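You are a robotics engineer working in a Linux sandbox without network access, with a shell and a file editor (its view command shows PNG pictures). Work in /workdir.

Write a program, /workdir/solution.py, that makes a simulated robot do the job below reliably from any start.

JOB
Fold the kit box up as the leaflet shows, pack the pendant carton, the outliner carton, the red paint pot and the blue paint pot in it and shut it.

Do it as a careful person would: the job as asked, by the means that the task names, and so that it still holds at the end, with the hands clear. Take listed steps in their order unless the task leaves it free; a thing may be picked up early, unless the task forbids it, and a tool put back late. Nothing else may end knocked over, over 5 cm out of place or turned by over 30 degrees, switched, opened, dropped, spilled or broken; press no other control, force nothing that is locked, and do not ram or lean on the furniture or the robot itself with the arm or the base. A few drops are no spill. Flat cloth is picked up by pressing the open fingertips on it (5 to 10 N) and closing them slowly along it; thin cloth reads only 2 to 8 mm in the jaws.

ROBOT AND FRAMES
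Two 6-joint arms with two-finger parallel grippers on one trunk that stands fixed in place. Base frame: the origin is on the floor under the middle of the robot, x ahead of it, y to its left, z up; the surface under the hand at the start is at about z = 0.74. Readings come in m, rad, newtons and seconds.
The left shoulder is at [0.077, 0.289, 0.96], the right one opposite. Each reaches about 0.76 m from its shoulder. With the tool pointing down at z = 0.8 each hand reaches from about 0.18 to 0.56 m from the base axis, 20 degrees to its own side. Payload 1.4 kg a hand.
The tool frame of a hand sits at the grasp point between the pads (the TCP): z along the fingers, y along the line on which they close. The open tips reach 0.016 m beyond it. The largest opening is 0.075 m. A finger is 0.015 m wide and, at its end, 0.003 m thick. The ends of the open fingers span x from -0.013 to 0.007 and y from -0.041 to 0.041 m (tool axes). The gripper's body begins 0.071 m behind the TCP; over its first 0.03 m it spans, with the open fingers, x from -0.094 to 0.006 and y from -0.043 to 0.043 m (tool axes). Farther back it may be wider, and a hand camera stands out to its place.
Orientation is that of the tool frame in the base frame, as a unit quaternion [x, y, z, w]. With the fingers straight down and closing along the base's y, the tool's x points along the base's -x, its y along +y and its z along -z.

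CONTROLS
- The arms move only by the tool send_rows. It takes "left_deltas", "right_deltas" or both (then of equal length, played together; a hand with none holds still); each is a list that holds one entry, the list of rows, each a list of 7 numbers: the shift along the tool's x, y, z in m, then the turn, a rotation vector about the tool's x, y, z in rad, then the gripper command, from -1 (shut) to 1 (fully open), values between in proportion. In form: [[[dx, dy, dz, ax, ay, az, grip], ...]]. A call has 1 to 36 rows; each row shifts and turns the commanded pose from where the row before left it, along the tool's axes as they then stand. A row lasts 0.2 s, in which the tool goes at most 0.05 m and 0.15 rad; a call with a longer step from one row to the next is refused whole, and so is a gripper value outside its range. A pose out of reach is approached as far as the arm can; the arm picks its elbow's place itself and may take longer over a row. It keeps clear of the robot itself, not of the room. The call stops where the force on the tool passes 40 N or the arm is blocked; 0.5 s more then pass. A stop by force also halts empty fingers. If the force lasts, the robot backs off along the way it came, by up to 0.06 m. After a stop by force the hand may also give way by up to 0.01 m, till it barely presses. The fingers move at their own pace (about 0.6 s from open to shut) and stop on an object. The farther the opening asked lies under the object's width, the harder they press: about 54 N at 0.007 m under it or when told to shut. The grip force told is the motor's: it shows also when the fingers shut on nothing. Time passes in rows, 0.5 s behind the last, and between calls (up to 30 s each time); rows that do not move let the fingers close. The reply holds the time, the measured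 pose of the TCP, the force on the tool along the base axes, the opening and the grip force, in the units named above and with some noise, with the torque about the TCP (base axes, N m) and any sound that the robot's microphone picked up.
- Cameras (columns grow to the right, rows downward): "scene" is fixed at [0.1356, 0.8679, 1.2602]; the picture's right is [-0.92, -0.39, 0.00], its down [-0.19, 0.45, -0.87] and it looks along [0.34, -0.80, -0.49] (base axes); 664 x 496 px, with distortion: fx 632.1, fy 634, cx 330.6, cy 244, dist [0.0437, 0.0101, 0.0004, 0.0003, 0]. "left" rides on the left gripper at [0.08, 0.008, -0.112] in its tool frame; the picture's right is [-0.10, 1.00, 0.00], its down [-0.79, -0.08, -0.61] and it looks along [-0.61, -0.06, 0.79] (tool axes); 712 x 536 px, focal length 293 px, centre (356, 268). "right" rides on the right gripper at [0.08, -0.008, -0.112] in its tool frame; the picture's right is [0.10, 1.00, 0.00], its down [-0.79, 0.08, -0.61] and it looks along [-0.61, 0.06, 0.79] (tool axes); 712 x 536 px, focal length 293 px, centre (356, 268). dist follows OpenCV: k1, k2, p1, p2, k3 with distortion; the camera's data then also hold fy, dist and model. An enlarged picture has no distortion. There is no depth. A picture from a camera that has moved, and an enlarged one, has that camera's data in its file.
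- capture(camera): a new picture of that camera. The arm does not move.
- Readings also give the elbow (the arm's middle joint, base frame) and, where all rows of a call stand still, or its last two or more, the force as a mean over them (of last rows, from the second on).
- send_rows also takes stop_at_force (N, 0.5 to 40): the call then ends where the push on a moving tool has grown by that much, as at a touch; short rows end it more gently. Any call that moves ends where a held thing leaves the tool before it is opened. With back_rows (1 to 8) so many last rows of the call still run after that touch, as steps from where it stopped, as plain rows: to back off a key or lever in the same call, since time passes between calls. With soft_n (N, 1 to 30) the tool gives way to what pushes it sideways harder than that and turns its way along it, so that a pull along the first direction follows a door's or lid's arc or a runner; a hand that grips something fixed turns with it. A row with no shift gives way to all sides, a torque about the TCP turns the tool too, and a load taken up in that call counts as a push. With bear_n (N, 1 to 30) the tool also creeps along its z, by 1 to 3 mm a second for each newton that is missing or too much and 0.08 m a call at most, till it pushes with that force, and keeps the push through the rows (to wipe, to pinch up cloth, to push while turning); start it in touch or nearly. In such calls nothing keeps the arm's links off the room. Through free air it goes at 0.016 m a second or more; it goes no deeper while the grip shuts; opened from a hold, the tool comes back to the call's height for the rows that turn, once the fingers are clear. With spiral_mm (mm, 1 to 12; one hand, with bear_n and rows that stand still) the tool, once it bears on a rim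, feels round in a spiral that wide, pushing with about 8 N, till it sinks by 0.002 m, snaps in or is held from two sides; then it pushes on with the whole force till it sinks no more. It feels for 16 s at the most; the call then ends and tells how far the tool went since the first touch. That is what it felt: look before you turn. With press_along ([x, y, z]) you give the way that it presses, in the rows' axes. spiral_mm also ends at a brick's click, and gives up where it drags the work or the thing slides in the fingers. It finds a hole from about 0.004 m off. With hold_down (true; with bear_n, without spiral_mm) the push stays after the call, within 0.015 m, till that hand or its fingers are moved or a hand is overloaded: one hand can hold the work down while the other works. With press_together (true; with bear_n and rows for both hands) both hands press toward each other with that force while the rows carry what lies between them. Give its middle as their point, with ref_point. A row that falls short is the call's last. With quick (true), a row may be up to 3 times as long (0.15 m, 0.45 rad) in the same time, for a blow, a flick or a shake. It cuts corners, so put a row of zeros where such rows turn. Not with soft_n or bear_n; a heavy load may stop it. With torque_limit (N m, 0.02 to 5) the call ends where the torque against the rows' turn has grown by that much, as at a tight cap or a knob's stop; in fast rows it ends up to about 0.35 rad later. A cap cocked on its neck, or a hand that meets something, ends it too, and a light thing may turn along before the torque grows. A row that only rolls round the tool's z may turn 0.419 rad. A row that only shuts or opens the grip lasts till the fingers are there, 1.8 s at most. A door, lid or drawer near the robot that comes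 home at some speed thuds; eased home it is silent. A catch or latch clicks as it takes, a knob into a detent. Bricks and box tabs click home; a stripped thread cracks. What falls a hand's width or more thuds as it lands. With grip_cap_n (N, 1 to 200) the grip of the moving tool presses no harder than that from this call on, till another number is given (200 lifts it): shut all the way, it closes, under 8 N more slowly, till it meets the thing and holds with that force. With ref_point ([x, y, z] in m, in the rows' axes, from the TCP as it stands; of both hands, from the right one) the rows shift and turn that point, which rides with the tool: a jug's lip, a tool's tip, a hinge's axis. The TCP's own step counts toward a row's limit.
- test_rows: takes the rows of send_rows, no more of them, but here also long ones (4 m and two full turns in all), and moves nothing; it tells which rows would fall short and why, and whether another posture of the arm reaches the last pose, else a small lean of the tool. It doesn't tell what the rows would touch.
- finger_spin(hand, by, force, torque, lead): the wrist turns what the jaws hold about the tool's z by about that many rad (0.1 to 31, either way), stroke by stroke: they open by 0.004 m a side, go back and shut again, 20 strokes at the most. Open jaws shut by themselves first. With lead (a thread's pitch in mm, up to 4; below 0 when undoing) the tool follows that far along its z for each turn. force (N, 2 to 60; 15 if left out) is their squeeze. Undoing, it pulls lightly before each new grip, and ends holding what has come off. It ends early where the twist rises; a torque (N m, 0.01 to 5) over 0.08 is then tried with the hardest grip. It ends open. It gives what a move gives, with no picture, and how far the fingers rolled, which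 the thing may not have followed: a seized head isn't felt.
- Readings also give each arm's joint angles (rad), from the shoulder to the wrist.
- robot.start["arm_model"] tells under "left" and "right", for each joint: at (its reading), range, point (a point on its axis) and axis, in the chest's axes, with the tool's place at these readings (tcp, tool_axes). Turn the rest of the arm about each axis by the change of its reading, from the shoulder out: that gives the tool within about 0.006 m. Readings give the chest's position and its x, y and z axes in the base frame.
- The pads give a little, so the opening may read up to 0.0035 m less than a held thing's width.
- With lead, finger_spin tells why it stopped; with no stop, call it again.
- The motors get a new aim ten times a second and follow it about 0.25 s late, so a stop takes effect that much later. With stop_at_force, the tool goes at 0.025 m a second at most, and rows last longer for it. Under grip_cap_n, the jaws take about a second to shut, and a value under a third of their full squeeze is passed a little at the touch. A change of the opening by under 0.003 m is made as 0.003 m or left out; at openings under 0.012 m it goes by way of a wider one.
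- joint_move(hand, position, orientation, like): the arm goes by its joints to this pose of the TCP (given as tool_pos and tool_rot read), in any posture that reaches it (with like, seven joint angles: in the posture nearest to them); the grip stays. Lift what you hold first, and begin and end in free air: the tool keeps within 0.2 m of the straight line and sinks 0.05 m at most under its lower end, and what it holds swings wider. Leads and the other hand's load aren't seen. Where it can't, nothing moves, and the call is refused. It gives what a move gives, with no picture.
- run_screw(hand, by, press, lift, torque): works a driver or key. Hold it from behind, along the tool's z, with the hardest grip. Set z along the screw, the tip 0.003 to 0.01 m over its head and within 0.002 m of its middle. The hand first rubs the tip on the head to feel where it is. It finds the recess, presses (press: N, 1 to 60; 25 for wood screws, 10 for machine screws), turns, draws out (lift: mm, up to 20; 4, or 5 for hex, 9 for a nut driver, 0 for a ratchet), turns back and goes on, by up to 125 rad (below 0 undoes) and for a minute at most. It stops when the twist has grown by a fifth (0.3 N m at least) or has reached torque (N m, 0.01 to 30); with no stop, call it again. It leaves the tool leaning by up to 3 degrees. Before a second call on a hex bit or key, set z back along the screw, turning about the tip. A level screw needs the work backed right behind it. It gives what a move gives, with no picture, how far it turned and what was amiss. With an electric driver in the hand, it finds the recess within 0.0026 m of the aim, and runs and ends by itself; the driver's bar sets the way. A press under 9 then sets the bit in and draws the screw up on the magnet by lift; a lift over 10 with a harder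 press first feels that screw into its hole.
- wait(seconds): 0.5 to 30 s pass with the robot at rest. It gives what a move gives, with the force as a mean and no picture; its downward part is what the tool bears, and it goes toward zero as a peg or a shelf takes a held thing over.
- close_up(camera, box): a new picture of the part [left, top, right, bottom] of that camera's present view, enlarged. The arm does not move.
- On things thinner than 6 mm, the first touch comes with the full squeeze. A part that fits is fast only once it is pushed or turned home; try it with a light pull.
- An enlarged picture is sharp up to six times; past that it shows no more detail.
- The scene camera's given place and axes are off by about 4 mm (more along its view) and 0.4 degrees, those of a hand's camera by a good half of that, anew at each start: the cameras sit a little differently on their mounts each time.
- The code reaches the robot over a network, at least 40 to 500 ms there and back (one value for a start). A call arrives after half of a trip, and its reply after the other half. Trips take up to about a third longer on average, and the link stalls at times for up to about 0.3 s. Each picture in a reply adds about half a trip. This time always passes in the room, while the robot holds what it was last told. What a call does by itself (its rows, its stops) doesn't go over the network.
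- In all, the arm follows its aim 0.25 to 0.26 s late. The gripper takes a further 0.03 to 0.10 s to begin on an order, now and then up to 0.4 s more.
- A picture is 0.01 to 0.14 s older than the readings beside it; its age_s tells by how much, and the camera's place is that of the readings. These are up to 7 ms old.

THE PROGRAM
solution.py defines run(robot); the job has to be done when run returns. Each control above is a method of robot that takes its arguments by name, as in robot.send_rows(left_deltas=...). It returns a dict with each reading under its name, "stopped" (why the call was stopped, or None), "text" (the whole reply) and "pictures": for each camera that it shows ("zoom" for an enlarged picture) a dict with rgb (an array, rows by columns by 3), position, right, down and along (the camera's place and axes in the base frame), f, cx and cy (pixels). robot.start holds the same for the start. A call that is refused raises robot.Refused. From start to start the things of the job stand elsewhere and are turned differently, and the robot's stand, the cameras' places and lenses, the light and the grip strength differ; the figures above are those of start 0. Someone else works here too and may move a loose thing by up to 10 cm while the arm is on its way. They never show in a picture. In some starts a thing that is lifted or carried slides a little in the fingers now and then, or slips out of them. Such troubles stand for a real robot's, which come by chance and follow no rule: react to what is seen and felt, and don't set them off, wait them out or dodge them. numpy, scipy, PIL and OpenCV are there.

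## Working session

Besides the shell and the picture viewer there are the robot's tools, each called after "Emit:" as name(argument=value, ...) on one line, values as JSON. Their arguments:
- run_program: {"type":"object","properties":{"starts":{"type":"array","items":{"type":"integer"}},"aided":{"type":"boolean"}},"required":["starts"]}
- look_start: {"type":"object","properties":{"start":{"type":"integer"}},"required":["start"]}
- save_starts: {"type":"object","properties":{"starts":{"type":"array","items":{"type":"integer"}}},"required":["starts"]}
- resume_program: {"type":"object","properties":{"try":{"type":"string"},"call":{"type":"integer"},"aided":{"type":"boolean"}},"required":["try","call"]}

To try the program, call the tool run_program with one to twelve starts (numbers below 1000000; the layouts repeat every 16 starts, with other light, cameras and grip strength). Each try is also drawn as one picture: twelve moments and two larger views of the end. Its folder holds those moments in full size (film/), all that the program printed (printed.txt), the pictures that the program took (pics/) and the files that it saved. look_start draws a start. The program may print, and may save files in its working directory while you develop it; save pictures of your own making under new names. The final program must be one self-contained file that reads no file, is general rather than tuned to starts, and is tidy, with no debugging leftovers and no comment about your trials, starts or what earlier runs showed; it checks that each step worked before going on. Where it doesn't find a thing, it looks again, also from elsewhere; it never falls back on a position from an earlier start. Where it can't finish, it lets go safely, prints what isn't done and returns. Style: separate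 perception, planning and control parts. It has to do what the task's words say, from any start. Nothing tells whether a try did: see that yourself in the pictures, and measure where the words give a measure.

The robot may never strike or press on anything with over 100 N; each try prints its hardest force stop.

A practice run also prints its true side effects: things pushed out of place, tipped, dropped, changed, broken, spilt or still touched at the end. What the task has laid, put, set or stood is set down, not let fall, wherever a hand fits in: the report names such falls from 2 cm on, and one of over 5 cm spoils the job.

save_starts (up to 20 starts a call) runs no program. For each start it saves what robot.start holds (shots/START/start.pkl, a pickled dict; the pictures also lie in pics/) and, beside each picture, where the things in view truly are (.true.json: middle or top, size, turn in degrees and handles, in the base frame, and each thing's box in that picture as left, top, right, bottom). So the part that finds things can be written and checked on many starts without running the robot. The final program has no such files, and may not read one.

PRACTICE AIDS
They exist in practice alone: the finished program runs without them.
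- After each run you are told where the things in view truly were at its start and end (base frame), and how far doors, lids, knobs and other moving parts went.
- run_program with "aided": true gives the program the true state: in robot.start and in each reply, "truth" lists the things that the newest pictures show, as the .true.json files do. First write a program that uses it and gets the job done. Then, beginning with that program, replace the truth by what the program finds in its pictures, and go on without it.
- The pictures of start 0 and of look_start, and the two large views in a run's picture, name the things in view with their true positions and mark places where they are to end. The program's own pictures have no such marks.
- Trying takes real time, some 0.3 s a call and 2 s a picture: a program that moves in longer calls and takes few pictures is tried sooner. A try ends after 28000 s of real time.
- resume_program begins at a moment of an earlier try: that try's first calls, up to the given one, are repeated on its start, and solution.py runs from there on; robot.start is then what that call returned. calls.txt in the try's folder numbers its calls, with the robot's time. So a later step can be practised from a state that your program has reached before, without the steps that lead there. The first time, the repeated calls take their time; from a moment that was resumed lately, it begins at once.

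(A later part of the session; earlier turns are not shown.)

```bash
cd /workdir && sed -n 520,720p src/e_control.py; cat dev/aid.py
```

```text
    def step(self, goal):
        pressing = goal.force.any()
        if pressing:
            self.hand.correct(self.MOST)
        else:
            self.hand.trim = self.hand.trim * 0.3
        self.hand.move(replace(goal, p=goal.p + self.slid(), speed=8 if pressing else 15))
        if goal.dwell:
            self.hand.wait(goal.dwell)

    def follow(self, goals):
        for goal in goals:
            self.step(goal)

    def let_go(self):
        self.foot = None
        self.rig.lift_off(self.holder)

    def run(self):
        self.hold_down()
        self.approach()
        self.follow(self.plan.path[1:])
        self.let_go()


class Latching(Pushing):
    """One hand rolls the inner wall over and pinches it; the other presses on the wall's top till the tabs click."""

    PINCHED = 6.0, 12.0, 26.0  # openings with front wall, ear and inner wall in the jaws: least, snug, largest
    TRIALS = (22, 8), (28, 8), (28, 50), (28, 6), (32, 50), (32, 6)  # force on the top, and squeeze

    def __init__(self, rig, plan):
        super().__init__(rig, plan.roll)
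        self.press, self.clicks = plan.press, rig.link.clicks

    @property
    def latched(self):
        return self.rig.link.clicks >= self.clicks + 2

    def squeeze(self, cap):
        """A hard pinch brings the tabs over their slots; a light one lets them slide down."""
        if self.hand.squeeze > cap + 6:
            self.hand.move(Goal(grip=self.hand.opening + 6), Goal())
        self.hand.move(Goal(grip=0), *[Goal()] * 5, grip_cap=cap)

    def pinch(self):
        """The ears stand proud of the wall, and the inner wall has to wedge them down."""
        least, snug, largest = self.PINCHED
        for number, cap in enumerate((30, 30, 50, 50, 50, 50, 50)):
            if number > 2 and self.hand.opening < snug:
                break
            self.hand.trim = self.hand.trim * (0.4 if self.hand.opening < largest else 1.0)
            self.hand.move(replace(self.plan.path[-1], p=self.plan.path[-1].p + self.slid()), *[Goal()] * 8, grip_cap=cap)
        self.hand.trim, pinched = np.zeros(6), least < self.hand.opening < largest
        if self.hand.opening < snug:
            self.squeeze(8)
        return pinched

    def press_home(self):
        rig, presser = self.rig, self.holder
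        rig.expect(self.box.folded(ROLLED).moved(*(self.box.origin + self.slid())[:2], self.box.yaw), 4, 2)
        self.let_go()
        rig.travel(presser, replace(self.press, p=self.press.p + self.shift + STANDOFF * Z, grip=0.0))
        rig.take_in(rig.view(presser))
        foot = presser.touch_down(rig.room.box.at(*self.box.local(self.press.p)), 6)
        for force, cap in self.TRIALS:
            if not self.latched:
                presser.move(Goal(foot, force=-force * Z))
                self.squeeze(cap)
        presser.move(Goal(foot))

    def run(self):
        """Gives the angles that the creases should have afterward."""
        self.hold_down()
        self.approach()
        self.follow(self.plan.path[1:-1])
        pinched = self.pinch()
        if pinched and not self.latched:
            self.press_home()
        self.hand.move(Goal(grip=36 if self.latched else MAX_OPENING), *[Goal()] * 3, grip_cap=20)
        self.rig.lift_off(self.hand)
        self.let_go()
        return LATCHED if self.latched else {"front": 52, "top": 25 if pinched else 8, "inner": 72 if pinched else 62}


def shut_lid(rig, plan):
    rear, fore = Pushing(rig, plan.over), Pushing(rig, plan.tuck)
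    rig.park(rear.hand)
    rear.stop_with(plan.stop.path)
    rear.approach()
    rear.follow(plan.over.path[1:])
    fore.shift, rear.foot = rear.shift, None
    *folding, away = plan.tuck.path
    steps = len(plan.lower.path) - 1
    fore.follow(folding[:-steps])
    for lower, tuck in zip(plan.lower.path, folding[-steps:]):
        rear.step(lower)
        fore.shift = (rear.hand.where() - lower.p) * (1, 1, 0)
        fore.step(tuck)
    rear.step(plan.lower.path[-1])
    fore.follow([away] + plan.press.path)
    fore.let_go()


def slide_box(rig, plan):
    """Takes the blank by a raised side and slides it to another place."""
    hand, path = rig.hands[plan.hand], plan.path
    rig.park(rig.other(hand))
    rig.travel(hand, path[0])
    shift = rig.sight(hand, rig.room.box, path[1].p)
    hand.move(*(replace(goal, p=goal.p + shift) for goal in path[1:4]), grip_cap=20)
    hand.move(*path[4:-2])
    hand.move(Goal(hand.where()), Goal(grip=path[-1].grip))
    hand.move(Goal(hand.where() + path[-1].p - path[-2].p))


def pull_item(rig, plan, item):
    hand, (over, top, end) = rig.hands[plan.hand], plan.path
    shift = rig.check_item(rig.view_from_above(item.origin), item).origin - item.origin
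    rig.park(rig.other(hand))
    rig.travel(hand, replace(over, p=over.p + shift))
    foot = hand.touch_down(top.p + shift, PULL)
    hand.move(Goal(foot + end.p - top.p, force=-PULL * Z, speed=5), Goal(force=-PULL * Z))
    item = rig.room.items[item.name] = replace(item, origin=item.origin + shift + (hand.where() - foot) * (1, 1, 0))
    hand.move(Goal(hand.where() + STANDOFF * Z, speed=8))
    rig.check_item(rig.view_from_above(item.origin), item, 25)


class Carrying:
    """Takes an item and sets it down elsewhere."""

    SQUEEZE = 16.0

    def __init__(self, rig, plan):
        self.rig, self.plan, self.hand = rig, plan, rig.hands[plan.hand]
        self.above = HOVER + 25 * (plan.target.origin[2] > TABLE or plan.item.origin[2] > TABLE)

    @property
    def holding(self):
        return abs(self.hand.opening - self.plan.width) < 7 and self.hand.grip == 0

    def check_hold(self):
        if not self.holding:
            raise Trouble(f"the {self.plan.item.name} is not in the jaws")

    def take(self):
        """Gives the item as it stood."""
        rig, plan, hand = self.rig, self.plan, self.hand
        rig.park(rig.other(hand))
        rig.travel(hand, plan.goal(plan.item, self.above, 16))
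        item = rig.check_item(rig.view(hand), plan.item)
        hand.move(plan.goal(item, 35))
        hand.lower_to(plan.goal(item).p, 25, 0)
        hand.move(Goal(grip=0), *[Goal()] * 4, grip_cap=self.SQUEEZE)
        self.check_hold()
        del rig.room.items[item.name]
        return item

    def bring(self, target):
        """Gives the target as it is seen from over it."""
        rig, plan, hand = self.rig, self.plan, self.hand
        self.check_hold()
        rig.travel(hand, replace(plan.goal(target, self.above), grip=0.0), 45.0)
        self.check_hold()
        if target.origin[2] == TABLE:
            return target
        held = replace(target, origin=hand.where() - plan.height * Z)
        shift = rig.sight(hand, rig.room.box, target.origin, [np.vstack([held.rim(0), held.rim(held.size[2])])])
        return replace(target, origin=target.origin + shift)

    def set_down(self, target):
        hand, goal = self.hand, self.plan.goal(target)
        hand.move(replace(goal, p=goal.p + self.above * Z))
        hand.settle(goal.p)
        hand.lower_to(goal.p, 30, 5)
        self.check_hold()
        hand.move(Goal(grip=self.plan.width + 8), Goal(), Goal())
        hand.move(Goal(hand.aimed()[0] + (self.above + 5) * Z, speed=10))
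        self.rig.check_item(self.rig.view(hand), target)

    def run(self):
        source = self.take()
        try:
            self.hand.move(self.plan.goal(source, self.above))
            self.set_down(self.bring(self.plan.target))
        except Trouble:
            if self.holding:
                self.hand.move(Goal(vec(*self.hand.where()[:2], self.plan.goal(source, self.above).p[2]), speed=10))
                self.set_down(self.bring(source))
            raise


# ---- development harness ----
import pickle,time,traceback
np.set_printoptions(precision=1,suppress=True,linewidth=200)
NAMES={'right side':'side+','left side':'side-','right front ear':'front ear+','left front ear':'front ear-','right back ear':'back ear+','left back ear':'back ear-','front wall':'front','wall top':'top','inner wall':'inner','back wall':'back','lid':'lid','right lid wing':'wing+','left lid wing':'wing-','lid flap':'flap'}
SHORT=lambda n:''.join(w[0] for w in n.rstrip('+-').split())+n[-1] if n[-1] in '+-' else n
_print=print
def print(*a,**k):
    if SIM: return _print(*a,**k)
    with open('log.txt','a') as f: _print(*a,file=f)
KEEP=True;VERB=set();WATCH=[];UNTIL=None;SIM=False;NOW=['']
I=lambda v:np.round(v).astype(int)
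class Spy:
    "counts calls, keeps truth, pictures and the state for resuming"
    def __init__(s,robot,start=None):
        s.r=robot;s.start=start or robot.start;s.Refused=getattr(robot,'Refused',RuntimeError);s.n=0;s.time=0;s.things={};s.ang={};s.shots=[];s.marks={};s.rig=None;s.eat(robot.start);s.log=[];s.k=0
    def eat(s,r):
        s.fresh={}
        for t in r.get('truth',[]):
            s.things[t['name']]=t
            if 'now' in t: s.fresh[NAMES[t['name'][8:]]]=t['now']
        s.ang.update(s.fresh)
    def __getattr__(s,k):
        def f(**kw):
            r=getattr(s.r,k)(**kw);s.n+=1;s.time=r.get('time_s',0) or s.time
            if r.get('heard'): print('SOUND',s.n,r['heard'])
            if r.get('stopped'): print('STOP',s.n,r['stopped'][:90])
            if k in('capture','close_up'):
                s.eat(r);pic=dict(list(r['pictures'].values())[0]);pic['rgb']=cv2.imencode('.png',pic['rgb'])[1] if KEEP and k=='capture' and pic['rgb'] is not None else None
                s.shots.append(dict(n=s.n,cam=kw['camera'],pic=pic,truth=r.get('truth'),ang=dict(s.ang),fresh=dict(s.fresh),q={h:x.q for h,x in s.rig.hands.items()},ws={h:x.opening for h,x in s.rig.hands.items()},step=NOW[0]))
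            return r
        return f
    def box(s):
        t=s.things['kit box'];return Box(turn(Z,t['yaw']),vec(t['centre'][0]*1e3,t['centre'][1]*1e3,740),{**dict.fromkeys(PANELS,0.),**s.ang})
    def mark(s,name):
        g=s.rig;s.marks[name]=dict(n=s.n,task=name,order=s.order,ang=dict(s.ang),things=dict(s.things),room=pickle.dumps(plain(g.room)),tracker=(g.tracker.state,g.tracker.covariance),clicks=g.link.clicks,readings={k:v for k,v in g.link.readings.items() if k[:4] in('left','righ')},hands={h:{k:v for k,v in vars(x).items() if k not in('link','arm')} for h,x in g.hands.items()})
    def save(s): pickle.dump(dict(shots=s.shots,marks=s.marks,log=s.log,start={**s.start,'pictures':{c:{k:v for k,v in p.items() if k!='rgb'} for c,p in s.start['pictures'].items()}}),open('data.pkl','wb'))
def plain(o):
    if hasattr(o,'__dataclass_fields__'): return ('@',type(o).__name__,{k:plain(v) for k,v in vars(o).items()})
    if isinstance(o,dict): return {k:plain(v) for k,v in o.items()}
    return o
def unplain(o):
    if isinstance(o,tuple) and len(o)==3 and isinstance(o[0],str) and o[0]=='@': return globals()[o[1]](**{k:unplain(v) for k,v in o[2].items()})
    if isinstance(o,dict): return {k:unplain(v) for k,v in o.items()}
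    return o
def restore(job,S):
    rig=job.rig;SPY.n=S['n'];SPY.ang=S['ang'];SPY.things=S['things'];vars(rig.room).update(vars(unplain(pickle.loads(S['room']))));rig.tracker.adopt(*S['tracker']);rig.link.clicks=S['clicks']
    for h,d in S['hands'].items(): vars(rig.hands[h]).update(d)
def run(robot):
    global SPY
    S=globals().get('STATE');SPY=Spy(robot,S and S['start']);job=Job(SPY);SPY.rig=job.rig;t0=time.time()
    try:
        if S: restore(job,S);job.rig.link.readings.update(S['readings']);job.rig.link.readings.update(robot.start)
        else: job.take_stock();print('table',I(job.room.table.origin[:2]),job.room.table.yaw,*[n[:3]+str(I(i.origin[:2])) for n,i in job.room.items.items()])
        tasks=job.tasks();SPY.order=[w for w,_ in tasks]
        if S: tasks.sort(key=lambda t:S['order'].index(t[0]) if t[0] in S['order'] else SPY.order.index(t[0]));tasks=tasks[[w for w,_ in tasks].index(S['task']):];SPY.order=S['order']
        for what,action in tasks:
            SPY.mark(what);NOW[0]=what;print(f'== {what} (call {SPY.n}, t {SPY.time:.0f}, real {time.time()-t0:.0f})')
            if UNTIL and UNTIL in what: break
            job.room.attempt,job.room.caution=0,0.;action()
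        else: print('DONE')
    except Trouble as e: print('TROUBLE',e)
    except Exception: print(traceback.format_exc())
    try:
        job.rig.withdraw()
        for h in job.rig.hands.values(): job.rig.park(h)
    except Exception as e: print('parking',e)
    print('end call',SPY.n,'t %.0f'%SPY.time)
    if not SIM: SPY.save()
def zoom(P,half=130):
    cam=SPY.start['pictures']['scene'];d=np.array(P)/1e3-cam['position'];z=d@np.array(cam['along'])
    u=cam['f']*(d@np.array(cam['right']))/z+cam['cx'];v=cam['f']*(d@np.array(cam['down']))/z+cam['cy'];r=half/1e3*cam['f']/z
    u=np.clip(u,r,664-r);v=np.clip(v,r*.75,496-r*.75)
    SPY.close_up(camera='scene',box=[float(x) for x in(u-r,v-r*.747,u+r,v+r*.747)])
def hook(owner,name,before=None,after=None):
    g=globals();orig=g[name] if owner is None else getattr(owner,name)
    def f(*a,**k):
        if before: before(*a,**k)
        r=orig(*a,**k)
        if after: after(r,*a,**k)
        return r
    g.__setitem__(name,f) if owner is None else setattr(owner,name,f)
def desc(R):
    z=-R[:,2];L=exp_rot(np.cross(Z,z)/max(np.linalg.norm(np.cross(Z,z)),1e-9)*np.arccos(np.clip(z[2],-1,1)));Y0=L.T@R@DOWN.T
    return '(%.0f %.0f,%.0f)'%(np.degrees(np.arctan2(Y0[1,0],Y0[0,0])),*np.degrees(np.arcsin(z[:2])))
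verb=lambda:any(v in NOW[0] for v in VERB)
def angles(B,names): return ' '.join(f"{SHORT(n)}={B.angles[n]:.0f}"+(f"/{SPY.fresh[n]:.0f}" if n in SPY.fresh else f"/({SPY.ang[n]:.0f})" if n in SPY.ang else '') for n in names)
SHARES=[]
def _see0(T,view,radius=24): SPY.shots[-1].setdefault('see',[]).append(dict(before=(T.state,T.covariance),radius=radius)) if SPY.shots else 0
def _scan(T,views,loose): SPY.shots[-1].setdefault('scan',[]).append(dict(before=(T.state,T.covariance),n=len(views),loose=loose)) if SPY.shots else 0
hook(Tracker,'scan',_scan)
def _see1(r,T,view,*a,**k): SHARES.append('-' if r is None else '%.0f'%(r*100))
hook(Tracker,'see',_see0,_see1)
def _insp(r,rig,box,creases=()):
    B=rig.room.box;e=B.origin[:2]-SPY.box().origin[:2] if 'kit box' in SPY.things and SPY.fresh else ''
    print('  box',I(B.origin[:2]),I(B.yaw),I(e) if len(e) else '',angles(B,[n for n in CREASES if n in creases or abs(B.angles[n]-SPY.fresh.get(n,B.angles[n]))>5]),'|',*SHARES[-14:]);SHARES.clear()
hook(Rig,'inspect',None,_insp)
hook(Rig,'sight',None,lambda r,*a,**k:SHARES.append(SHARES.pop()+'[%.0f]'%np.linalg.norm(r)) if SHARES else 0)
def _lev(lv,*a): l=lv.lever;print('  lever',l.hand,I(lv.rig.room.box.local(l.foot)[:2]),l.side,l.lean,l.most,'%.2f'%l.score)
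hook(Levering,'arrive',_lev)
TR=[]
def _land(lv,roll,inset): n=lv.lever.fold.name;TR[:]=['    %s i%.0f:'%(angles(lv.rig.room.box,[n]).split('=')[1],inset)]
hook(Levering,'land',lambda *a:(PROBE.clear(),_land(*a)))
hook(Levering,'press',None,lambda r,lv,*a,**k:TR.append('%.0f/%.0f/%.0f'%(lv.hand.opening,lv.hand.squeeze,np.linalg.norm(lv.hand.link.readings[lv.hand.name+'_contact_force']))))
def _pr(r,lv,roll,*a,**k):
    if not PROBE: return
    h=lv.hand;t=lv.lever.tip(h.opening);TR[-1]='%.1f'%(h.where(t*(1,-1,1))[2]-h.where(t)[2]-h.opening*sind(roll))
PROBE=[]
hook(Levering,'press',None,_pr);hook(Levering,'probe',lambda *a:PROBE.append(1),lambda r,*a:(PROBE.clear(),TR.append('r%.1f'%r)))
hook(Levering,'bite',None,lambda r,lv,*a:TR.append('b%.0f/%.0f'%(lv.hand.opening,lv.hand.squeeze)))
hook(Levering,'leave',lambda *a:print(*TR))
hook(Rig,'withdraw',lambda *a:print('    withdraw',*TR) if TR else 0);hook(Levering,'leave',None,lambda *a:TR.clear())
def true_tool(rig,h,names=()):
    "tool pose in the box frame, from a picture"
    T=rig.tracker;keep=T.state,T.covariance;v=rig.view(h);B=T.box().folded({n:SPY.fresh[n] for n in names if n in SPY.fresh});T.expect(B,5,2)
    T.reset(T.ERRORS[h.name][Arm.LOCAL],GIVE*-h.arm.torques(h.q,h.force,h.tip),.02);st,_,met=T.fit(v,T.state,(24,16,10,6,4,3));p,R=h.arm.true_pose(v.q,st[T.ERRORS[h.name]]);B=T.box(st);T.adopt(*keep)
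    return B.local(p),B.R.T@R,B,met.mean() if len(met) else 0
def _press(r,lv,roll,*a,**k):
    if not verb(): return
    h=lv.hand;l=lv.lever;names=[n for n in CREASES if n in NOW[0]];p,R,B,m=true_tool(lv.rig,h,names);w=h.opening;out=lv.rig.room.box.R.T@l.out
    a,b=p+R@l.tip(w),p+R@(l.tip(w)*(1,-1,1));f=lv.rig.room.box.local(l.fold.foot(lv.rig.room.box,l.place,0));Rr=h.arm.true_pose(h.q-GIVE*h.arm.torques(h.q,h.force,h.tip))[1]
    print(f'    r{roll:.0f} read {np.degrees(np.arcsin(-l.side*Rr[2,1])):.1f} true {np.degrees(np.arcsin(-l.side*R[2,1])):.1f} w{w:.1f} f{h.squeeze:.1f} anchor out {(a-f)@out:.1f} z {a[2]:.1f} free out {(b-f)@out:.1f} z {b[2]:.1f} slid {(B.origin-lv.rig.room.box.origin)@l.out:.0f} F',I(h.link.readings[h.name+'_contact_force']),'%.0f%%'%(100*m),*['%.0f'%SPY.fresh.get(n,-99) for n in names])
hook(Levering,'press',None,_press)
def _push(pu,*a): p=pu.plan;print('  push',p.hand,'%.2f'%p.score,desc(p.path[1].R),desc(p.path[len(p.path)//2].R),*(['hold',I(pu.box.local(p.holder.p)[:2]),desc(p.holder.R)] if p.holder else []))
hook(Pushing,'hold_down',_push);hook(Pushing,'stop_with',_push)
def _step(r,pu,goal):
    if not verb(): return
    h=pu.hand;B=pu.box;zoom(h.where()-10*Z,120);W=WATCH or [n for n in CREASES if SPY.fresh.get(n,0)>3]
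    print('   ',I(B.local(goal.p)),'e',I(B.local(h.where())-B.local(goal.p+pu.shift)),'F',I(h.pushing()@B.R),'sl',I((pu.slid()@B.R)[:2]),I(B.local(SPY.box().origin)[:2]),' '.join(f"{SHORT(n)}={SPY.fresh[n]:.0f}" for n in W if n in SPY.fresh))
hook(Pushing,'step',None,_step)
hook(None,'slide_box',lambda rig,p:print('  slide',p.hand,'%.2f'%p.score,I(rig.room.box.local(p.path[1].p)),'by',I(p.path[-2].p-p.path[1].p)[:2]))
def _car(c): p=c.plan;print('  carry',p.item.name[:4],p.hand,'%.2f'%p.score,I(p.item.origin[:2]),desc(p.goal(p.item).R),'->',I(p.target.origin),desc(p.goal(p.target).R))
hook(Carrying,'run',_car)
def _item(r,view,item,*a):
    t=SPY.things.get(item.name);print('    seen',r and (I(r.origin-item.origin)[:2],I(r.yaw-item.yaw)),'w%.1f'%view.opening,*(['true',I(np.array(t['centre'])*1e3-item.origin-item.size[2]/2*Z),t['tilt']] if t else []))
hook(None,'measure_item',None,_item)
def _sq(r,la,cap):
    if not verb(): return
    h,o=la.hand,la.holder;B=la.box;zoom(B.at(0,-78,40),110);F=lambda x:I(-np.array(x.link.readings[x.name+'_contact_force'])@B.R)
    print('    cap',cap,'w%.1f S%.0f'%(h.opening,h.squeeze),'pin',I(B.local(h.where())),F(h),'oth',np.round(B.local(o.where()),1),I(o.force[2]),I(o.pushing()@B.R),F(o),'lag',I(np.linalg.norm(o.arm.pose(o.command)[0]-o.arm.pose(o.q)[0])),'box',I(B.local(SPY.box().origin)[:2]),' '.join(f"{SHORT(n)}={SPY.fresh[n]:.0f}" for n in('front','top','inner','side+','side-') if n in SPY.fresh))
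hook(Latching,'squeeze',None,_sq);hook(Latching,'pinch',None,lambda r,la:_sq(r,la,'pinched'))
hook(Latching,'press_home',lambda la:print('    press',desc(la.press.R)))
hook(None,'pull_item',lambda rig,p,it:print('  pull',it.name[:4],p.hand,'%.2f'%p.score,I(it.origin[:2]),desc(p.path[0].R),'->',I(p.path[2].p[:2])))
```

```bash
cd /workdir && sed -n 1,470p src/d_planning.py
```

```text
# ======================================================================================
# Planning
# ======================================================================================

@dataclass
class Goal:
    """Where a point of the tool is to go. What is None stays as it is."""
    p: np.ndarray = None
    R: np.ndarray = None
    tip: np.ndarray = None
    grip: float = None
    force: np.ndarray = field(default_factory=lambda: np.zeros(3))
    speed: float = 25.0  # mm a row
    dwell: float = 0.0  # seconds; a crease that is held for a while springs back less


@dataclass
class Room:
    """What is known of the things around the robot."""
    box: Box = None
    items: dict = field(default_factory=dict)
    table: Table = None
    leaflet: Leaflet = None
    floor: float = TABLE
    caution: float = 0.0  # more room that the hands leave to the robot itself, after it refused a move
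    attempt: int = 0  # at the present step

    def whims(self, count):
        """Random costs, so that a step that went wrong is tried in another way."""
        return np.random.default_rng(self.attempt).uniform(0, 0.12 * min(self.attempt, 3), count)

    def scenery_distance(self, points):
        nearest = np.full(points.shape[:-1], 999.0)
        if self.table is not None:
            nearest = self.table.wall_distance(points)
        return nearest if self.leaflet is None else np.minimum(nearest, self.leaflet.distance(points) - 8)

    def body_distance(self, points):
        x, y, z = np.moveaxis(points, -1, 0)
        posts = np.maximum(np.hypot(x - Arm.MOUNT[0], np.abs(y) + Arm.MOUNT[1]) - POST_RADIUS, z - POST_TOP)
        return np.minimum(np.maximum(x - BEAM_FRONT, z - BEAM_TOP), posts) - self.caution

    def clearance(self, middles, radii, ignore=(), others=None, working=True):
        """Least gap between spheres and the room. While working, the fingers' ends may touch table and box."""
        gap = middles[..., 2] - self.floor
        if self.box is not None:
            gap = np.minimum(gap, self.box.distance(middles, ignore))
        if working:
            gap[..., :FINGER_ENDS] = 999.0
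        gap = np.minimum(gap, np.minimum(self.body_distance(middles) + 5, self.scenery_distance(middles)))
        for name, item in self.items.items():
            if name not in ignore:
                gap = np.minimum(gap, item.distance(middles))
        if others is not None:
            gap = np.minimum(gap, sphere_distance(middles, others) - self.caution)
        return (gap - radii).min(-1)

    def footing(self, box):
        """How far the box is from standing badly: too near the wall or the leaflet, or too far over the edge."""
        base = np.array([box.at(x, y, 0) for x, y in PANELS["base"].outline])
        return min(self.scenery_distance(box.cloud()).min() - 20, self.table.support(base).min() + 15)

    def supported(self, places):
        """Those places (x, y) of the box that can be pressed on."""
        points = np.array([self.box.at(x, y, CARD) for x, y in places])
        return points[self.table.support(points) > 8]


def sphere_distance(points, spheres):
    flat = points.reshape(-1, 3).astype(np.float32) - 500
    middles = spheres[:, :3].astype(np.float32) - 500
    nearest = np.empty(len(flat))
    for i in range(0, len(flat), 4000):
        part = flat[i:i + 4000]
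        squared = (part ** 2).sum(1)[:, None] + (middles ** 2).sum(1) - 2 * part @ middles.T
        nearest[i:i + 4000] = (np.sqrt(np.maximum(squared, 0)) - spheres[:, 3]).min(1)
    return nearest.reshape(points.shape[:-1])


def ease(arm, room, p, R, tip, opening, force=None, room_for=12.0, **around):
    """How freely an arm takes poses: 1 with room to spare, below 0 where it cannot."""
    q = arm.true_joints(p - apply(R, tip), R)
    margin = arm.margin(q)
    reached = margin > 0
    score = np.minimum(margin / 0.2, 1.0)
    if reached.any():
        middles, radii = arm.spheres(q[reached], opening)
        gap = room.clearance(middles, radii, **around)
        if force is not None:
            pressing = q[reached] + arm.torques(q[reached], force, np.broadcast_to(tip, q.shape[:-1] + (3,))[reached]) / STIFFNESS
            body = room.body_distance(arm.spheres(pressing, opening)[0]) - radii
            gap = np.minimum(gap, np.minimum(body.min(-1) - 6, arm.margin(pressing) * 100))
            bent = pressing - q[reached]  # the robot stops when a joint is too far behind
            gap = np.minimum(gap, (0.42 - np.hypot(bent[:, 1:4].sum(1), bent[:, 4])) * 120)
            gap = np.minimum(gap, (150 - np.linalg.norm(arm.pose(pressing)[0] - arm.pose(q[reached])[0], axis=1)) / 2)
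        score[reached] = np.minimum(score[reached], gap / room_for)
    return score


def plan_route(arm, room, start, end, opening, margin=30.0, **around):
    """Joint angles through which the arm gets from start to end in free air."""
    def gaps(a, b, count):
        q = a[..., None, :] + (b - a)[..., None, :] * np.linspace(0, 1, count)[:, None]
        return room.clearance(*arm.spheres(q, opening), working=False, **around)

    ends = gaps(start, end, 2)
    wanted = np.minimum(margin, np.minimum(ends[0] - 2 + np.arange(24) * 4.0, ends[1] - 2 + np.arange(24)[::-1] * 4.0))
    if (gaps(start, end, 24) >= wanted).all():
        return [end]
    random = np.random.default_rng(0)
    vias = start + (end - start) * random.uniform(0, 1, (150, 1))
    vias += random.normal(0, 1, (150, 6)) * vec(0.3, 0.3, 0.3, 0.3, 0.3, 0.4) * random.uniform(0.3, 1.5, (150, 1))
    vias = vias[arm.margin(vias) > 0.1]
    along = np.concatenate([gaps(start + 0 * vias, vias, 12), gaps(vias, end + 0 * vias, 12)], 1)
    length = np.linalg.norm(vias - start, axis=1) + np.linalg.norm(vias - end, axis=1)
    shortfall = np.maximum(wanted - along, 0).max(1)
    return [vias[np.argmin(shortfall + 3 * length)], end]


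def plan_view(arms, room, target, opening, others, cost):
    """The hand and the joint angles for a picture of the target. Their cost is a function of both."""
    turns, options = downward_turns(30, (-24, 0, 24))[0], []
    for hand, arm in arms.items():
        eyes = target - 280 * turns @ arm.lens_turn @ unit(vec(0, -0.4, 1))
        p = eyes - turns @ arm.lens
        easy = ease(arm, room, p, turns, 0 * X, opening, working=False, others=others[hand], room_for=30.0)
        options += [(hand, q) for q in arm.true_joints(p, turns)[easy > 0.7]]
    if not options:
        raise Trouble("no hand can get a view")
    return min(options, key=lambda option: cost(*option))


# --- Folding a panel that lies on the table, with one hand -----------------------------

@dataclass
class Fold:
    """How a panel is taken. An inset is the way from its crease to the finger that stands on its parent."""
    name: str
    depth: float  # from its crease to its edge
    places: tuple  # along the crease
    first_inset: float
    far_inset: float  # once the panel is half up
    last: float  # the farthest that it is to be folded
    spare: float = 0.0  # by which the jaws shut farther for that
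    squeeze: float = 8.5  # and how hard
    SLACK = 8.0  # between the free finger and the edge

    def span(self, angle, inset):
        return inset + self.depth * cosd(angle)

    def narrowest(self, roll, inset):
        """The opening of the rolled jaws at which they have folded the panel as far as it is to go."""
        return inset * cosd(roll) + self.depth * cosd(self.last - roll)

    def inset(self, angle):
        return min(self.first_inset if angle < 8 else self.far_inset, MAX_OPENING - self.SLACK - self.span(angle, 0))

    def foot(self, box, place, inset):
        pivot, _, out, _ = box.crease(self.name)
        return pivot + CARD / 2 * Z + place * box.R[:, :2] @ np.abs(PANELS[self.name].axis) - inset * unit(out * (1, 1, 0))


@dataclass
class Lever:
    """One finger stands on the parent panel; the other takes the panel's edge, and the hand rolls."""
    hand: str
    fold: Fold
    place: float
    foot: np.ndarray  # where that finger stands
    axis: np.ndarray
    out: np.ndarray
    side: int  # the finger that stands
    lean: float  # along the crease
    press: float = 23.0  # holds the blank on the table
    most: float = 0.0  # largest roll
    score: float = -np.inf

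    def turn(self, roll):
        y = -self.side * self.out
        upright = np.stack([np.cross(y, -Z), y, -Z], 1)
        return turn(self.axis, roll) @ turn(self.out, self.lean) @ upright

    def tip(self, opening):
        return fingertip(self.side, opening, -6.0 * np.sign(round(self.turn(0)[2, 0], 2)))


ROLLS = {42: 0.0, 36: 0.1, 30: 0.3, 25: 0.6}  # and their costs


def plan_lever(arms, room, fold, others):
    """The best way to lever a panel up."""
    angle = room.box.angles[fold.name]
    axis, out = (unit(each * (1, 1, 0)) for each in room.box.crease(fold.name)[1:3])
    feet = {place: fold.foot(room.box, place, (fold.inset(angle) + fold.far_inset) / 2) for place in fold.places}
    span = MAX_OPENING if angle < 8 else 0  # a flat panel is taken from the table
    feet = {place: foot for place, foot in feet.items() if room.table.support(np.array([foot, foot + span * out])).min() > 12}
    leans = np.arange(-3, 4) * (4 if angle < 8 else 10)
    best = Lever("", fold, 0, None, axis, out, 0, 0)
    for hand, arm in arms.items() if feet else ():
        levers = [Lever(hand, fold, place, feet[place], axis, out, side, lean)
                  for place, side, lean in itertools.product(feet, (1, -1), leans)]

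        def score(roll, opening, height=0.0):
            return ease(arm, room, np.array([lever.foot + height * Z for lever in levers]),
                        np.array([lever.turn(roll) for lever in levers]),
                        np.array([lever.tip(opening) for lever in levers]), opening,
                        None if height else -Lever.press * Z, ignore=family(fold.name), others=others[hand])

        flat = np.minimum(score(-4, MAX_OPENING), score(-4, MAX_OPENING, 45))
        nose = np.array([lever.side * lever.lean for lever in levers])  # a pad holds a flat edge best nose down
        costs = (0.6 * (nose < 0) + np.abs(nose - 8) / 150 if angle < 8 else np.abs(nose) / 150) + room.whims(len(levers))
        for roll, cost in ROLLS.items():
            total = np.minimum(flat, np.minimum(score(roll, 62), score(roll, 20)))
            total = np.where(total > 0.3, total + 0.3 - cost - costs, total - 9)
            if total.max() > best.score:
                best = replace(levers[total.argmax()], most=roll, score=total.max())
    return best


# --- Folding with two hands: one holds the blank down, the other pushes ------------------

HOLD = 26.0
STANDOFF = 45.0


@dataclass
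class Push:
    hand: str
    path: list  # goals; their forces are the expected ones
    holder: Goal
    score: float


def rate_paths(arm, room, paths, **around):
    """For paths of equal length, the ease of the hardest pose of each."""
    score = np.ones(len(paths))
    for goals in zip(*paths):
        alive = np.flatnonzero(score > 0)
        if len(alive):
            p, R, tip = (np.array([getattr(goals[i], key) for i in alive]) for key in ("p", "R", "tip"))
            score[alive] = np.minimum(score[alive], ease(arm, room, p, R, tip, goals[0].grip, **around))
    return score


def swept_spheres(arm, path):
    return np.concatenate([np.column_stack(arm.spheres(arm.true_joints(goal.p - goal.R @ goal.tip, goal.R), goal.grip))
                           for goal in path])


def downward_turns(yaw_step=30, leans=(-35, -18, 0, 18, 35)):
    """Orientations of a tool that points down, and how far each leans."""
    grid = [(yaw, x, y) for yaw in range(-150, 151, yaw_step) for x in leans for y in leans if np.hypot(x, y) < 40]
    return np.array([tool_turn(*each) for each in grid]), np.array([np.hypot(x, y) for _, x, y in grid])


def lowest_tip(R):
    """The corner of the shut fingers that meets a level surface."""
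    return TIP - 6.0 * np.clip(R[..., 2, :1] / 0.05, -1, 1) * X


def plan_hold(arm, room, places, turns_and_leans=None, force=HOLD):
    """The ways in which a hand can press on one of the places. Gives a function that chooses among them."""
    turns, leans = turns_and_leans or downward_turns()
    feet, R = np.repeat(places, len(turns), 0), np.tile(turns, (len(places), 1, 1))
    costs = 0.004 * np.tile(leans, len(places)) + 0.02 * np.repeat(np.arange(len(places)), len(turns))
    scores = np.minimum(ease(arm, room, feet, R, lowest_tip(R), 0, -force * Z),
                        ease(arm, room, feet + STANDOFF * Z, R, lowest_tip(R), 0))
    order = np.argsort(costs - scores)[:min(250, (scores > 0.2).sum())]
    q = arm.true_joints(feet - apply(R, lowest_tip(R)), R)[order]
    commanded = q + arm.torques(q, -force * Z, TIP) / STIFFNESS  # the robot keeps these poses apart, too
    middles, radii = arm.spheres(np.stack([q, commanded], 1), 0)

    def best(other_spheres, limit):
        if not len(order):
            return Goal(), -np.inf
        gap = ((sphere_distance(middles, other_spheres) - radii).min(-1) + (0, 14)).min(-1)
        total = np.minimum(np.minimum(scores[order], limit), (gap - 5 - room.caution) / 25) - costs[order]
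        i = order[total.argmax()]
        return Goal(feet[i], R[i], lowest_tip(R[i])), total.max()

    return best


def plan_push(arms, room, paths, costs, places, ignore):
    """Chooses the pushing hand, one of the paths, and where and how the other hand holds."""
    best, costs = Push("", [], Goal(), -np.inf), costs + room.whims(len(costs)) / 2
    for hand, other in (HANDS, HANDS[::-1]):
        pushing = rate_paths(arms[hand], room, paths, ignore=ignore)
        if pushing.max() < 0.2:
            continue
        hold = plan_hold(arms[other], room, places)
        for i in np.argsort(costs - pushing)[:8]:
            if pushing[i] > 0:
                holder, score = hold(swept_spheres(arms[hand], paths[i]), pushing[i])
                if score - costs[i] > best.score:
                    best = Push(hand, paths[i], holder, score - costs[i])
    return best


def overhang(turns, direction, height):
    """How far the shut fingers, at a height over their tips, are ahead of them in a level direction."""
    def ahead(up):
        half, back = np.interp(up, (0, 25, 48, 72), (3, 6, 14, 23)), -7 - up * 0.93
        return (way @ np.array([(x, y, TIP[2] - up) for x in (6, back) for y in (half, -half)]).T).max(1)

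    way = transposed(turns) @ direction
    return ahead(height) - ahead(0)


@dataclass
class Stroke:
    """A goal for the shut fingertips, with what their shafts should keep to."""
    goal: Goal
    facing: np.ndarray = None  # level direction in which the card stands
    edge: float = 0.0  # height of the card's edge over the tips
    allowed: float = 0.0  # overhang that does no harm
    weight: float = 0.01  # cost of each mm more


def cheapest_chain(costs, steps):
    """One column of costs for each row, such that the costs and the steps between them are least."""
    total, links = costs[0], []
    for row in costs[1:]:
        options = total[:, None] + steps
        links.append(options.argmin(0))
        total = options.min(0) + row
    chain = [total.argmin()]
    for link in links[::-1]:
        chain.append(link[chain[-1]])
    return chain[::-1]


def plan_strokes(arms, room, strokes, places, ignore):
    """Chooses the pushing hand, its orientation at each stroke, and where and how the other hand holds."""
    turns, leans = downward_turns(15, (-30, -20, -10, 0, 10, 20, 30))
    quaternions = Rotation.from_matrix(turns).as_quat()
    apart = np.degrees(2 * np.arccos(np.clip(np.abs(quaternions @ quaternions.T), 0, 1)))
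    yaw = np.repeat(np.arange(-150, 151, 15), len(turns) // 21)
    steps = np.where((apart < 35) & (np.abs(yaw - yaw[:, None]) < 50), 0.004 * apart + 0.03 * (apart > 1), np.inf)
    points, costs = [], []
    for stroke in strokes:
        over = 0 * leans if stroke.facing is None else overhang(turns, stroke.facing, stroke.edge)
        points.append(stroke.goal.p - np.maximum(over, 0)[:, None] * (0 * X if stroke.facing is None else stroke.facing))
        costs.append(0.002 * leans + stroke.weight * np.maximum(over - stroke.allowed, 0) * (stroke.facing is not None))
    points, costs, rows = np.array(points), np.array(costs) + room.whims(len(turns)) / 3, np.arange(len(strokes))
    best = Push("", [], Goal(), -np.inf)
    for hand, other in (HANDS, HANDS[::-1]):
        free = np.array([ease(arms[hand], room, p, turns, TIP, 0, ignore=ignore) for p in points])
        if free.max(1).min() < 0.2:
            continue
        hold, eased = plan_hold(arms[other], room, places), free
        for _ in range(2):
            chain = cheapest_chain(costs + 1.5 * (1 - eased) ** 2 + 9 * (eased < 0.15), steps)
            path = [replace(stroke.goal, p=p[j], R=turns[j], tip=TIP, grip=0.0)
                    for stroke, p, j in zip(strokes, points, chain)]
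            if free[rows, chain].min() < 0:
                break
            holder, score = hold(swept_spheres(arms[hand], path), free[rows, chain].min())
            score -= costs[rows, chain].max()
            if score > best.score:
                best = Push(hand, path, holder, score)
            if holder.p is None or score > 0.55:
                break
            grown = swept_spheres(arms[other], [replace(holder, grip=0.0)]) + (0, 0, 0, 15)
            eased = np.array([ease(arms[hand], room, p, turns, TIP, 0, ignore=ignore, others=grown) for p in points])
    return best


def plan_ear(arms, room, name):
    """A fingertip sweeps the ear round its crease, far past square. It pushes low, or it would fold the side
    instead. The side gives way a little all the same; after a front ear, the finger rights it."""
    box, side, end = room.box, 1 if name[-1] == "+" else -1, 1 if name.startswith("back") else -1
    edge, first = 76.5 + 53 * cosd(box.angles["side" + name[-1]]), box.angles[name]

    def stroke(x, y, z, angle=None, push=0.0, allowed=0.0, weight=0.01, dwell=0.0):
        facing = None if angle is None else box.R @ vec(-side * cosd(angle), -end * sind(angle), 0)
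        goal = Goal(box.at(side * x, end * y, z), dwell=dwell, force=push * facing if push else 0 * X)
        return Stroke(goal, facing, max(53 - z, 0), allowed, weight)

    def sweep(angle, push=1.0, dwell=0.0, off=5.0, z=None):
        early = angle < 60
        return stroke(80 - 39 * sind(angle) + off * cosd(angle), 78 + 36 * cosd(angle) + off * sind(angle),
                      z or min(15 + angle / 12, 21), angle, push, -3 if early else 8, 0.04 if early else 0.015, dwell)

    if first < 25:
        way = [stroke(edge + 20, 118, 85), stroke(edge + 20, 118, 15, 0), stroke(85, 118, 15, 0, 0.7, -3, 0.04)]
    else:
        way = [sweep(first, 0, off=28, z=85), sweep(first, 0, off=28)]
    way += [sweep(angle) for angle in (25, 50, 75, 100, 120, 135) if angle > first]
    way += [sweep(157, dwell=14), sweep(120, 0), sweep(85, 0), stroke(34, 96, 45), stroke(34, 96, 100)]
    if end < 0:
        way += [stroke(116, 60, 100), stroke(112, 60, 42, 0, 0, 8), stroke(95, 60, 42, 0, 0, 8),
                stroke(78, 60, 42, 0, 1.2, 8, dwell=2), stroke(102, 60, 46, 0, 0, 8), stroke(102, 60, 100)]
    places = [(x, end * y) for y in (-40, -70, -108) for x in (0, -side * 35, side * 35)]
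    return plan_strokes(arms, room, way, room.supported(places), [name])


def ways_across(box, way, x=0.0, asides=(-35, -28, -20, -10, 0, 10, 20)):
    """The paths that follow a way in the box's middle plane with the jaws closing along it, and their costs.
    A row of the way holds y, z, the lean toward +y, the opening, the finger that is meant (+1, -1, 0 for
    their middle), the force along y and z, and the dwell."""
    variants, away = list(itertools.product((1, -1), asides)), np.sign(box.R[0, 0])
    paths = [[Goal(box.at(away * x, y, z), box.R @ turn(X, -lean) @ tool_turn(90 - 90 * side, away * aside),
                   fingertip(side * finger, opening), opening, box.R @ vec(0, along, upward), dwell=dwell)
              for y, z, lean, opening, finger, along, upward, dwell in way] for side, aside in variants]
    return paths, np.array([0.006 * (abs(aside) - np.abs(asides).min()) for _, aside in variants])


def plan_across(arms, room, way, places, ignore, *placing):
    return plan_push(arms, room, *ways_across(room.box, way, *placing), room.supported(places), ignore)


def plan_alone(arm, room, way, x=0.0, **around):
    """A way across for one given hand."""
    paths, costs = ways_across(room.box, way, x)
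    scores = rate_paths(arm, room, paths, **around) - costs
    return Push(arm.name, paths[scores.argmax()], None, scores.max())


def on_inner_wall(wall, slope, reach, above=0.0):
    """y and z of a point of the inner wall, with the front wall and the inner wall at these slopes."""
    return (-81.5 - 59.8 * cosd(wall) - reach * cosd(slope) - above * sind(slope),
            CARD / 2 + 59.8 * sind(wall) + reach * sind(slope) - above * cosd(slope))


FRONT_PARTS = family("front") + ["front ear+", "front ear-"]


def plan_raise(arms, room):
    """The jaws take the inner wall and lift the front wall by it."""
    first = room.box.angles["top"] + room.box.angles["inner"]

    def row(wall, slope, reach, opening, force=0.0, dwell=0.0):
        return (*on_inner_wall(wall, slope, reach), slope - 90, opening, 0, force * sind(wall), force * cosd(wall), dwell)

    edge, height = on_inner_wall(0, min(first, 60), 50)
    low = max(height - 24, 6)
    way = [(edge - 22, z, -30, 62, -1, 0, 0, 0) for z in (70, low)] + [(edge + 2, low, -30, 48, -1, 0, 0, 0)]
    way += [row(0, 60, 22, 24, 0.1), row(0, 60, 22, 0, 0.1), row(2, 90, 22, 0, 0.1, 7)]
    way += [row(wall, 90 + wall * 0.25, 22, 0, 3) for wall in (15, 30, 45, 60)]
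    way += [row(72, 108, 22, 0, 2.5, 7), row(44, 95, 22, 0), row(44, 95, 22, 44), row(44, 95, 80, 44)]
    return plan_across(arms, room, way, [(x, y) for y in (25, 42, 55) for x in (0, -30, 30)], FRONT_PARTS)


def plan_roll(arms, room):
    """One finger pushes the front wall upright and rolls the inner wall over; then the jaws pinch both."""
    wall, knee = room.box.angles["front"], room.box.angles["top"] + room.box.angles["inner"]

    def row(wall, knee, opening, force, reach=36.0, above=3.0):
        slope = wall + knee
        return (*on_inner_wall(wall, slope, reach, above), np.interp(slope, (190, 250), (-20, -2)), opening, 1,
                force * np.interp(slope, (100, 180, 240), (1, 0, -0.3)), force * np.interp(slope, (100, 160), (0, -1)), 0)

    y, z, *rest = start = row(wall, knee, 55, 0, 24, 20)
    way = [(y, z + 55, *rest), start]  # near the crease at first, or the inner wall would give way too soon
    way += [row(angle, knee + give, 55, force, 21, 4) for angle, give, force
            in ((min(wall + 12, 64), 2, 1), (70, 4, 1.5), (84, 6, 2.5), (93, 8, 3))]
    way += [row(*each) for each in ((92, 72, 55, 2.5, 30), (91, 92, 55, 3.5), (91, 112, 52, 4), (90, 135, 46, 4), (88, 155, 38, 4))
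            if each[1] > knee + 12]
    way += [(-78, 15, -2, 24, 0, 0, 0, 0), (-78, 15, -2, 0, 0, 0, 0, 0)]
    return plan_across(arms, room, way, [(x, y) for y in (65, 108, 160) for x in (0, -35, 35)], FRONT_PARTS, -46, (-22,))


@dataclass
class Latch:
    roll: Push
    press: Goal
    score: float
```

```bash
cd /workdir && sed -n 470,580p src/d_planning.py; sed -n '/== lifting the wing-/,$p' runs/057_start7/log.txt | cut -c1-220
```

```text
def plan_latch(arms, room):
    roll = plan_roll(arms, room)
    if roll.score < 0:
        return Latch(roll, Goal(), roll.score)
    box = room.box.folded(ROLLED)
    ridge = box.at(np.sign(box.R[0, 0]) * 56, -74.5, 59.5)
    turns, leans = downward_turns(10, (-10, -5, 0, 5, 10))
    across = np.abs(turns[:, :, 0] @ box.R[:, 1]) > 0.75  # the fingertips' long side finds the narrow top
    choose = plan_hold(arms[HANDS[roll.hand == "left"]], replace(room, box=box), ridge[None], (turns[across], leans[across]), 32)
    press, score = choose(swept_spheres(arms[roll.hand], roll.path[-1:]), roll.score)
    return Latch(roll, replace(press, tip=TIP), score)


LID_PARTS = family("back")


def on_lid(wall, lid, reach, depth=0.0):
    """y and z of a point that rides with the lid: reach from its crease, depth toward its inner side."""
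    slope = wall + lid
    return (81.5 + 53 * cosd(wall) + reach * cosd(slope) - depth * sind(slope),
            CARD / 2 + 53 * sind(wall) + reach * sind(slope) + depth * cosd(slope))


def plan_lift_lid(arms, room):
    """The jaws take the flap and lift the lid and the back wall by it."""
    first, flap = room.box.angles["back"], room.box.angles["flap"]

    def row(wall, lid, reach, opening, force=0.0, dwell=0.0):
        lean = np.clip(90 - wall - lid - flap, -20, 32)
        bent = 90 - lean - wall - lid if force else flap
        return (*on_lid(wall, lid, 155 + reach * cosd(bent), reach * sind(bent)), lean, opening, 0,
                -force * sind(wall), force * cosd(wall), dwell)

    way = [row(first, 0, 90, 44), row(first, 0, 23, 44), row(first, 0, 23, 0), row(first, 3, 23, 0, 0.5)]
    way += [row(wall, 7, 23, 0, 1) for wall in (12, 26, 40, 52, 64) if wall > first] + [row(76, 6, 23, 0, 1, 18)]
    way += [row(58, 4, 23, 0, 0.3), row(40, 0, 23, 0), row(40, 0, 23, 44), row(40, 0, 65, 44)]
    return plan_across(arms, room, way, [(x, y) for y in (-10, 10, -30) for x in (0, -25, 25)], LID_PARTS)


AJAR = 64.0  # the lid's angle at which the wings are in the tray and the flap is still over it


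@dataclass
class Shutting:
    """The rear hand pushes the lid over while the fore hand stops the box. Then the rear hand stops the box
    with one finger and lowers the lid with the other, while the fore hand tucks the flap in."""
    stop: Push
    over: Push
    tuck: Push
    lower: Push
    press: Push

    @property
    def score(self):
        return min(part.score for part in (self.stop, self.over, self.tuck, self.lower, self.press))


def plan_shut(arms, room):
    box = room.box
    rear, fore = (arms[name] for name in (HANDS if box.R[1, 1] > 0 else HANDS[::-1]))
    wall, lid, flap = (box.angles[name] for name in ("back", "lid", "flap"))

    def push(wall, lid, reach, force, off=0.0, stopping=0.0):
        slope = wall + lid
        depth, lean = np.interp(slope, (110, 155), (-4.5, -2)), np.interp(slope, (50, 100, 155, 180), (38, 32, 35, 22))
        return (*on_lid(wall, lid, reach, depth - off), lean, np.interp(slope, (25, 70), (15, 67)), -1,
                -force * sind(slope) - stopping, force * cosd(slope), 0)

    y, z, _, *rest = start = push(wall, lid, 132, 0, 28)
    way = [(y + 28, z + 25, 30, *rest), start, push(wall + 6, lid + 3, 132, 1)]
    way += [push(angle, max(lid, 6), reach, 1) for angle, reach in ((60, 128), (73, 105), (86, 78)) if angle > wall + 10]
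    way += [push(91, angle, 58, 3) for angle in (15, 28, 40, 49, 57, AJAR) if angle > lid]
    lowering = [push(90, angle, 58, 3.5, 0, stopping) for angle, stopping in zip((AJAR, 67, 71, 75, 79, 85), (2, 3, 3, 3, 3, 2))]
    whole = plan_alone(rear, room, way + lowering, 20, ignore=LID_PARTS + ["back ear+", "back ear-"])

    def tuck(lid, flap, force, off=0.0):
        reach = 153.5 + 29 * cosd(flap) + (3 + off) * sind(flap)
        slope = 90 + lid + flap
        return (*on_lid(90, lid, reach, 29 * sind(flap) - (3 + off) * cosd(flap)), -35, 0, 0,
                -force * sind(slope), force * cosd(slope), 0)

    ajar = replace(room, box=box.folded({"back": 90, "lid": AJAR}))
    touched = LID_PARTS + FRONT_PARTS
    tucking = [(-135, 60, -35, 0, 0, 0, 0, 0), (-135, 115, -35, 0, 0, 0, 0, 0), tuck(AJAR, flap, 0, 14), tuck(AJAR, flap + 5, 0.5),
               tuck(AJAR, 97, 1.5), tuck(AJAR, 116, 3)]
    tucking += [tuck(angle, 182 - angle, 3) for angle in (67, 71, 74, 77)] + [(-100, 95, -35, 0, 0, 0, 0, 0)]
    stop = [(y, z, -35, 0, 0, 0, 0, 0) for y, z in ((-120, 75), (-100, 40), (-86, 40))]
    press = [(-60, 105, -15, 0, 0, 0, 0, 0), (-55, 66, -15, 0, 0, 0, -2, 0), (-55, 55, -15, 0, 0, 0, -7, 18), (-60, 110, -15, 0, 0, 0, 0, 0)]
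    front = plan_alone(fore, ajar, stop + tucking + press, ignore=touched)
    split = len(stop), len(stop) + len(tucking)
    return Shutting(replace(front, path=front.path[:split[0]]), replace(whole, path=whole.path[:len(way)]),
                    replace(front, path=front.path[split[0]:split[1]]), replace(whole, path=whole.path[len(way):]),
                    replace(front, path=front.path[split[1]:]))


# --- Moving the box ----------------------------------------------------------------------

def stations(room, x, y, yaw):
    """Places for the box around a preferred one, the nearest first. They are mirrored if its lid is on the right."""
    offsets = block_points((0, -15, 15, -30, 30, 45, 60), (0, -25, 25, -50, 50, 80), (0, -12, 12, -24, 24, 36, 48))
    for dx, dy, turned in offsets[np.argsort(np.linalg.norm(offsets / (15, 25, 12), axis=1), kind="stable")]:
        place = (x + dx, -y - dy, 180 - yaw - turned) if room.box.lid_right else (x + dx, y + dy, yaw + turned)
        if room.footing(room.box.moved(*place)) >= 0:
            yield room.box.moved(*place)


def plan_slide(arms, room, target):
    """The best way to pinch a raised side and slide the box straight to the target."""
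    box, plans = room.box, [Push("", [], None, -np.inf)]
    for name, sign in (("side+", 1), ("side-", -1)):
== lifting the wing- (call 669, t 1701, real 946)
  slide right 1.00 [ 77 -45  32] by [-21 -19]
  box [388  21] -9 [1 0] top=79/85 inner=101/94 | 95[3] 95 96
  lever left [-45 245] -1 -8 30 0.91
    0/0 i20: 74/0/20 -0.5 -0.2 -0.1 0.1 -0.2 0.8 r-2.1 b66/12 66/7/28 60/7/27
    22/23 i25: 74/0/21 b66/5 63/5/28 56/9/26 50/8/27
  box [387  22] -9 [1 1] top=79/85 inner=101/95 w-=40/40 | 99[3] 97 99 93 98
== folding the wing- (call 720, t 1844, real 1026)
  lever left [-39 245] 1 -10 30 0.86
    40/40 i34: 74/0/19 65/1/25 54/0/26 44/0/26 32/0/26 21/0/27 14/5/26
  box [387  25] -9 [1 3] top=79/85 inner=101/95 w-=93/92 | 98[2] 99 98
== lifting the flap (call 743, t 1910, real 1066)
  lever left [-15 263] -1 -12 36 1.08
    0/1 i20: 72/0/18 0.3 0.2 0.1 0.3 1.0 2.0 r-1.7 b62/11 61/7/20 53/8/26
    21/21 i27: 75/0/18 b67/5 60/9/21 54/8/27 47/7/24
  box [389  25] -9 [3 2] top=79/84 flap=44/43 | 97[2] 98 97 94 96
== folding the flap (call 785, t 2020, real 1132)
  lever left [-15 258] -1 -20 42 1.17
    44/43 i30: 72/0/19 60/0/21 54/0/22 47/0/26 42/0/29 36/0/29 29/0/27
  box [389  25] -9 [3 2] top=79/84 flap=73/71 | 96[1] 94 95
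== raising the lid (call 808, t 2075, real 1164)
  push left 0.86 (-5 -17,20) (-12 -23,-15) hold [-25 -10] (-30 -0,-0)
  box [386  22] -9 [ 0 -1] top=79/84 back=32/33 lid=1/-0 flap=69/61 | 96[2] 98[1] 88 94
== placing the box (call 834, t 2149, real 1217)
  slide right 1.00 [ 76 -45  32] by [-6  4]
  box [376  14] 0 [3 1] top=79/84 inner=101/95 | 99[3] 91 92
== packing the pendant carton (call 845, t 2180, real 1232)
  carry pend right 0.82 [ 294 -281] (72 -4,-11) -> [351  48 743] (90 -0,-12)
    seen (array([ 2, -1]), np.int64(0)) w68.0 true [-1 -2  0] 0
    seen (array([2, 0]), np.int64(-2)) w60.0 true [-1 -3  0] 0
== packing the outliner carton (call 865, t 2218, real 1253)
  carry outl right 1.29 [ 404 -279] (0 -24,-0) -> [409  44 743] (89 -0,-24)
    seen (array([1, 0]), np.int64(-4)) w45.0 true [-1 -3  0] 0
    seen (array([ 0, -1]), np.int64(0)) w36.2 true [ 1 -3  0] 0
== packing the red paint pot (call 884, t 2250, real 1273)
  carry red  right 1.48 [ 373 -340] (30 -0,-0) -> [346 -13 743] (89 -0,-0)
    seen (array([ 0, -3]), np.int64(0)) w55.3 true [-2 -2  0] 0
    seen (array([3, 3]), np.int64(-59)) w46.7 true [0 2 0] 0
== packing the blue paint pot (call 903, t 2284, real 1292)
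  carry blue right 1.17 [ 509 -261] (-30 -21,12) -> [401 -27 743] (89 -0,-24)
    seen (array([-2, -7]), np.int64(0)) w54.8 true [-3 -6  0] 0
    seen (array([5, 6]), np.int64(-119)) w46.7 true [2 1 0] 0
== shutting the lid (call 922, t 2319, real 1311)
  push left 1.00 (-1 0,38) (-1 0,32)
  box [372  11] -3 [0 1] top=79/84 inner=101/95 back=55/(51) lid=53/57 flap=88/-2 w+=87/96 | 93[1] 95[1] 81[0] 98[1] 96[1] 86[2] 91 55 91 55 43 83 69
  push left 1.00 (-3 1,32) (-3 1,33)
Trying again: the box is not to be seen as it should be
  box [374 -91] 0 [2 1] back=82/50 lid=-2/54 flap=90/-2 w+=90/97 | 61 53 61 59 4 18 4 18 18 52 62 52 62 61
  push left 0.71 (0 -0,34) (0 -0,33)
Trying again: the box slides instead of folding
  box [ 383 -101] -6 [0 2] back=56/52 lid=53/58 flap=88/-2 | 79[1] 59[1] 53 85 53 85 27 77 69
  push left 0.73 (-6 3,32) (-6 3,33)
  box [ 374 -204] 175 [ 3 -4] back=94/43 lid=84/56 flap=90/-2 w+=90/97 w-=89/84 | 85[1] 81[1] 12 7 12 7 18 62 75
DONE
end call 1197 t 2895
```

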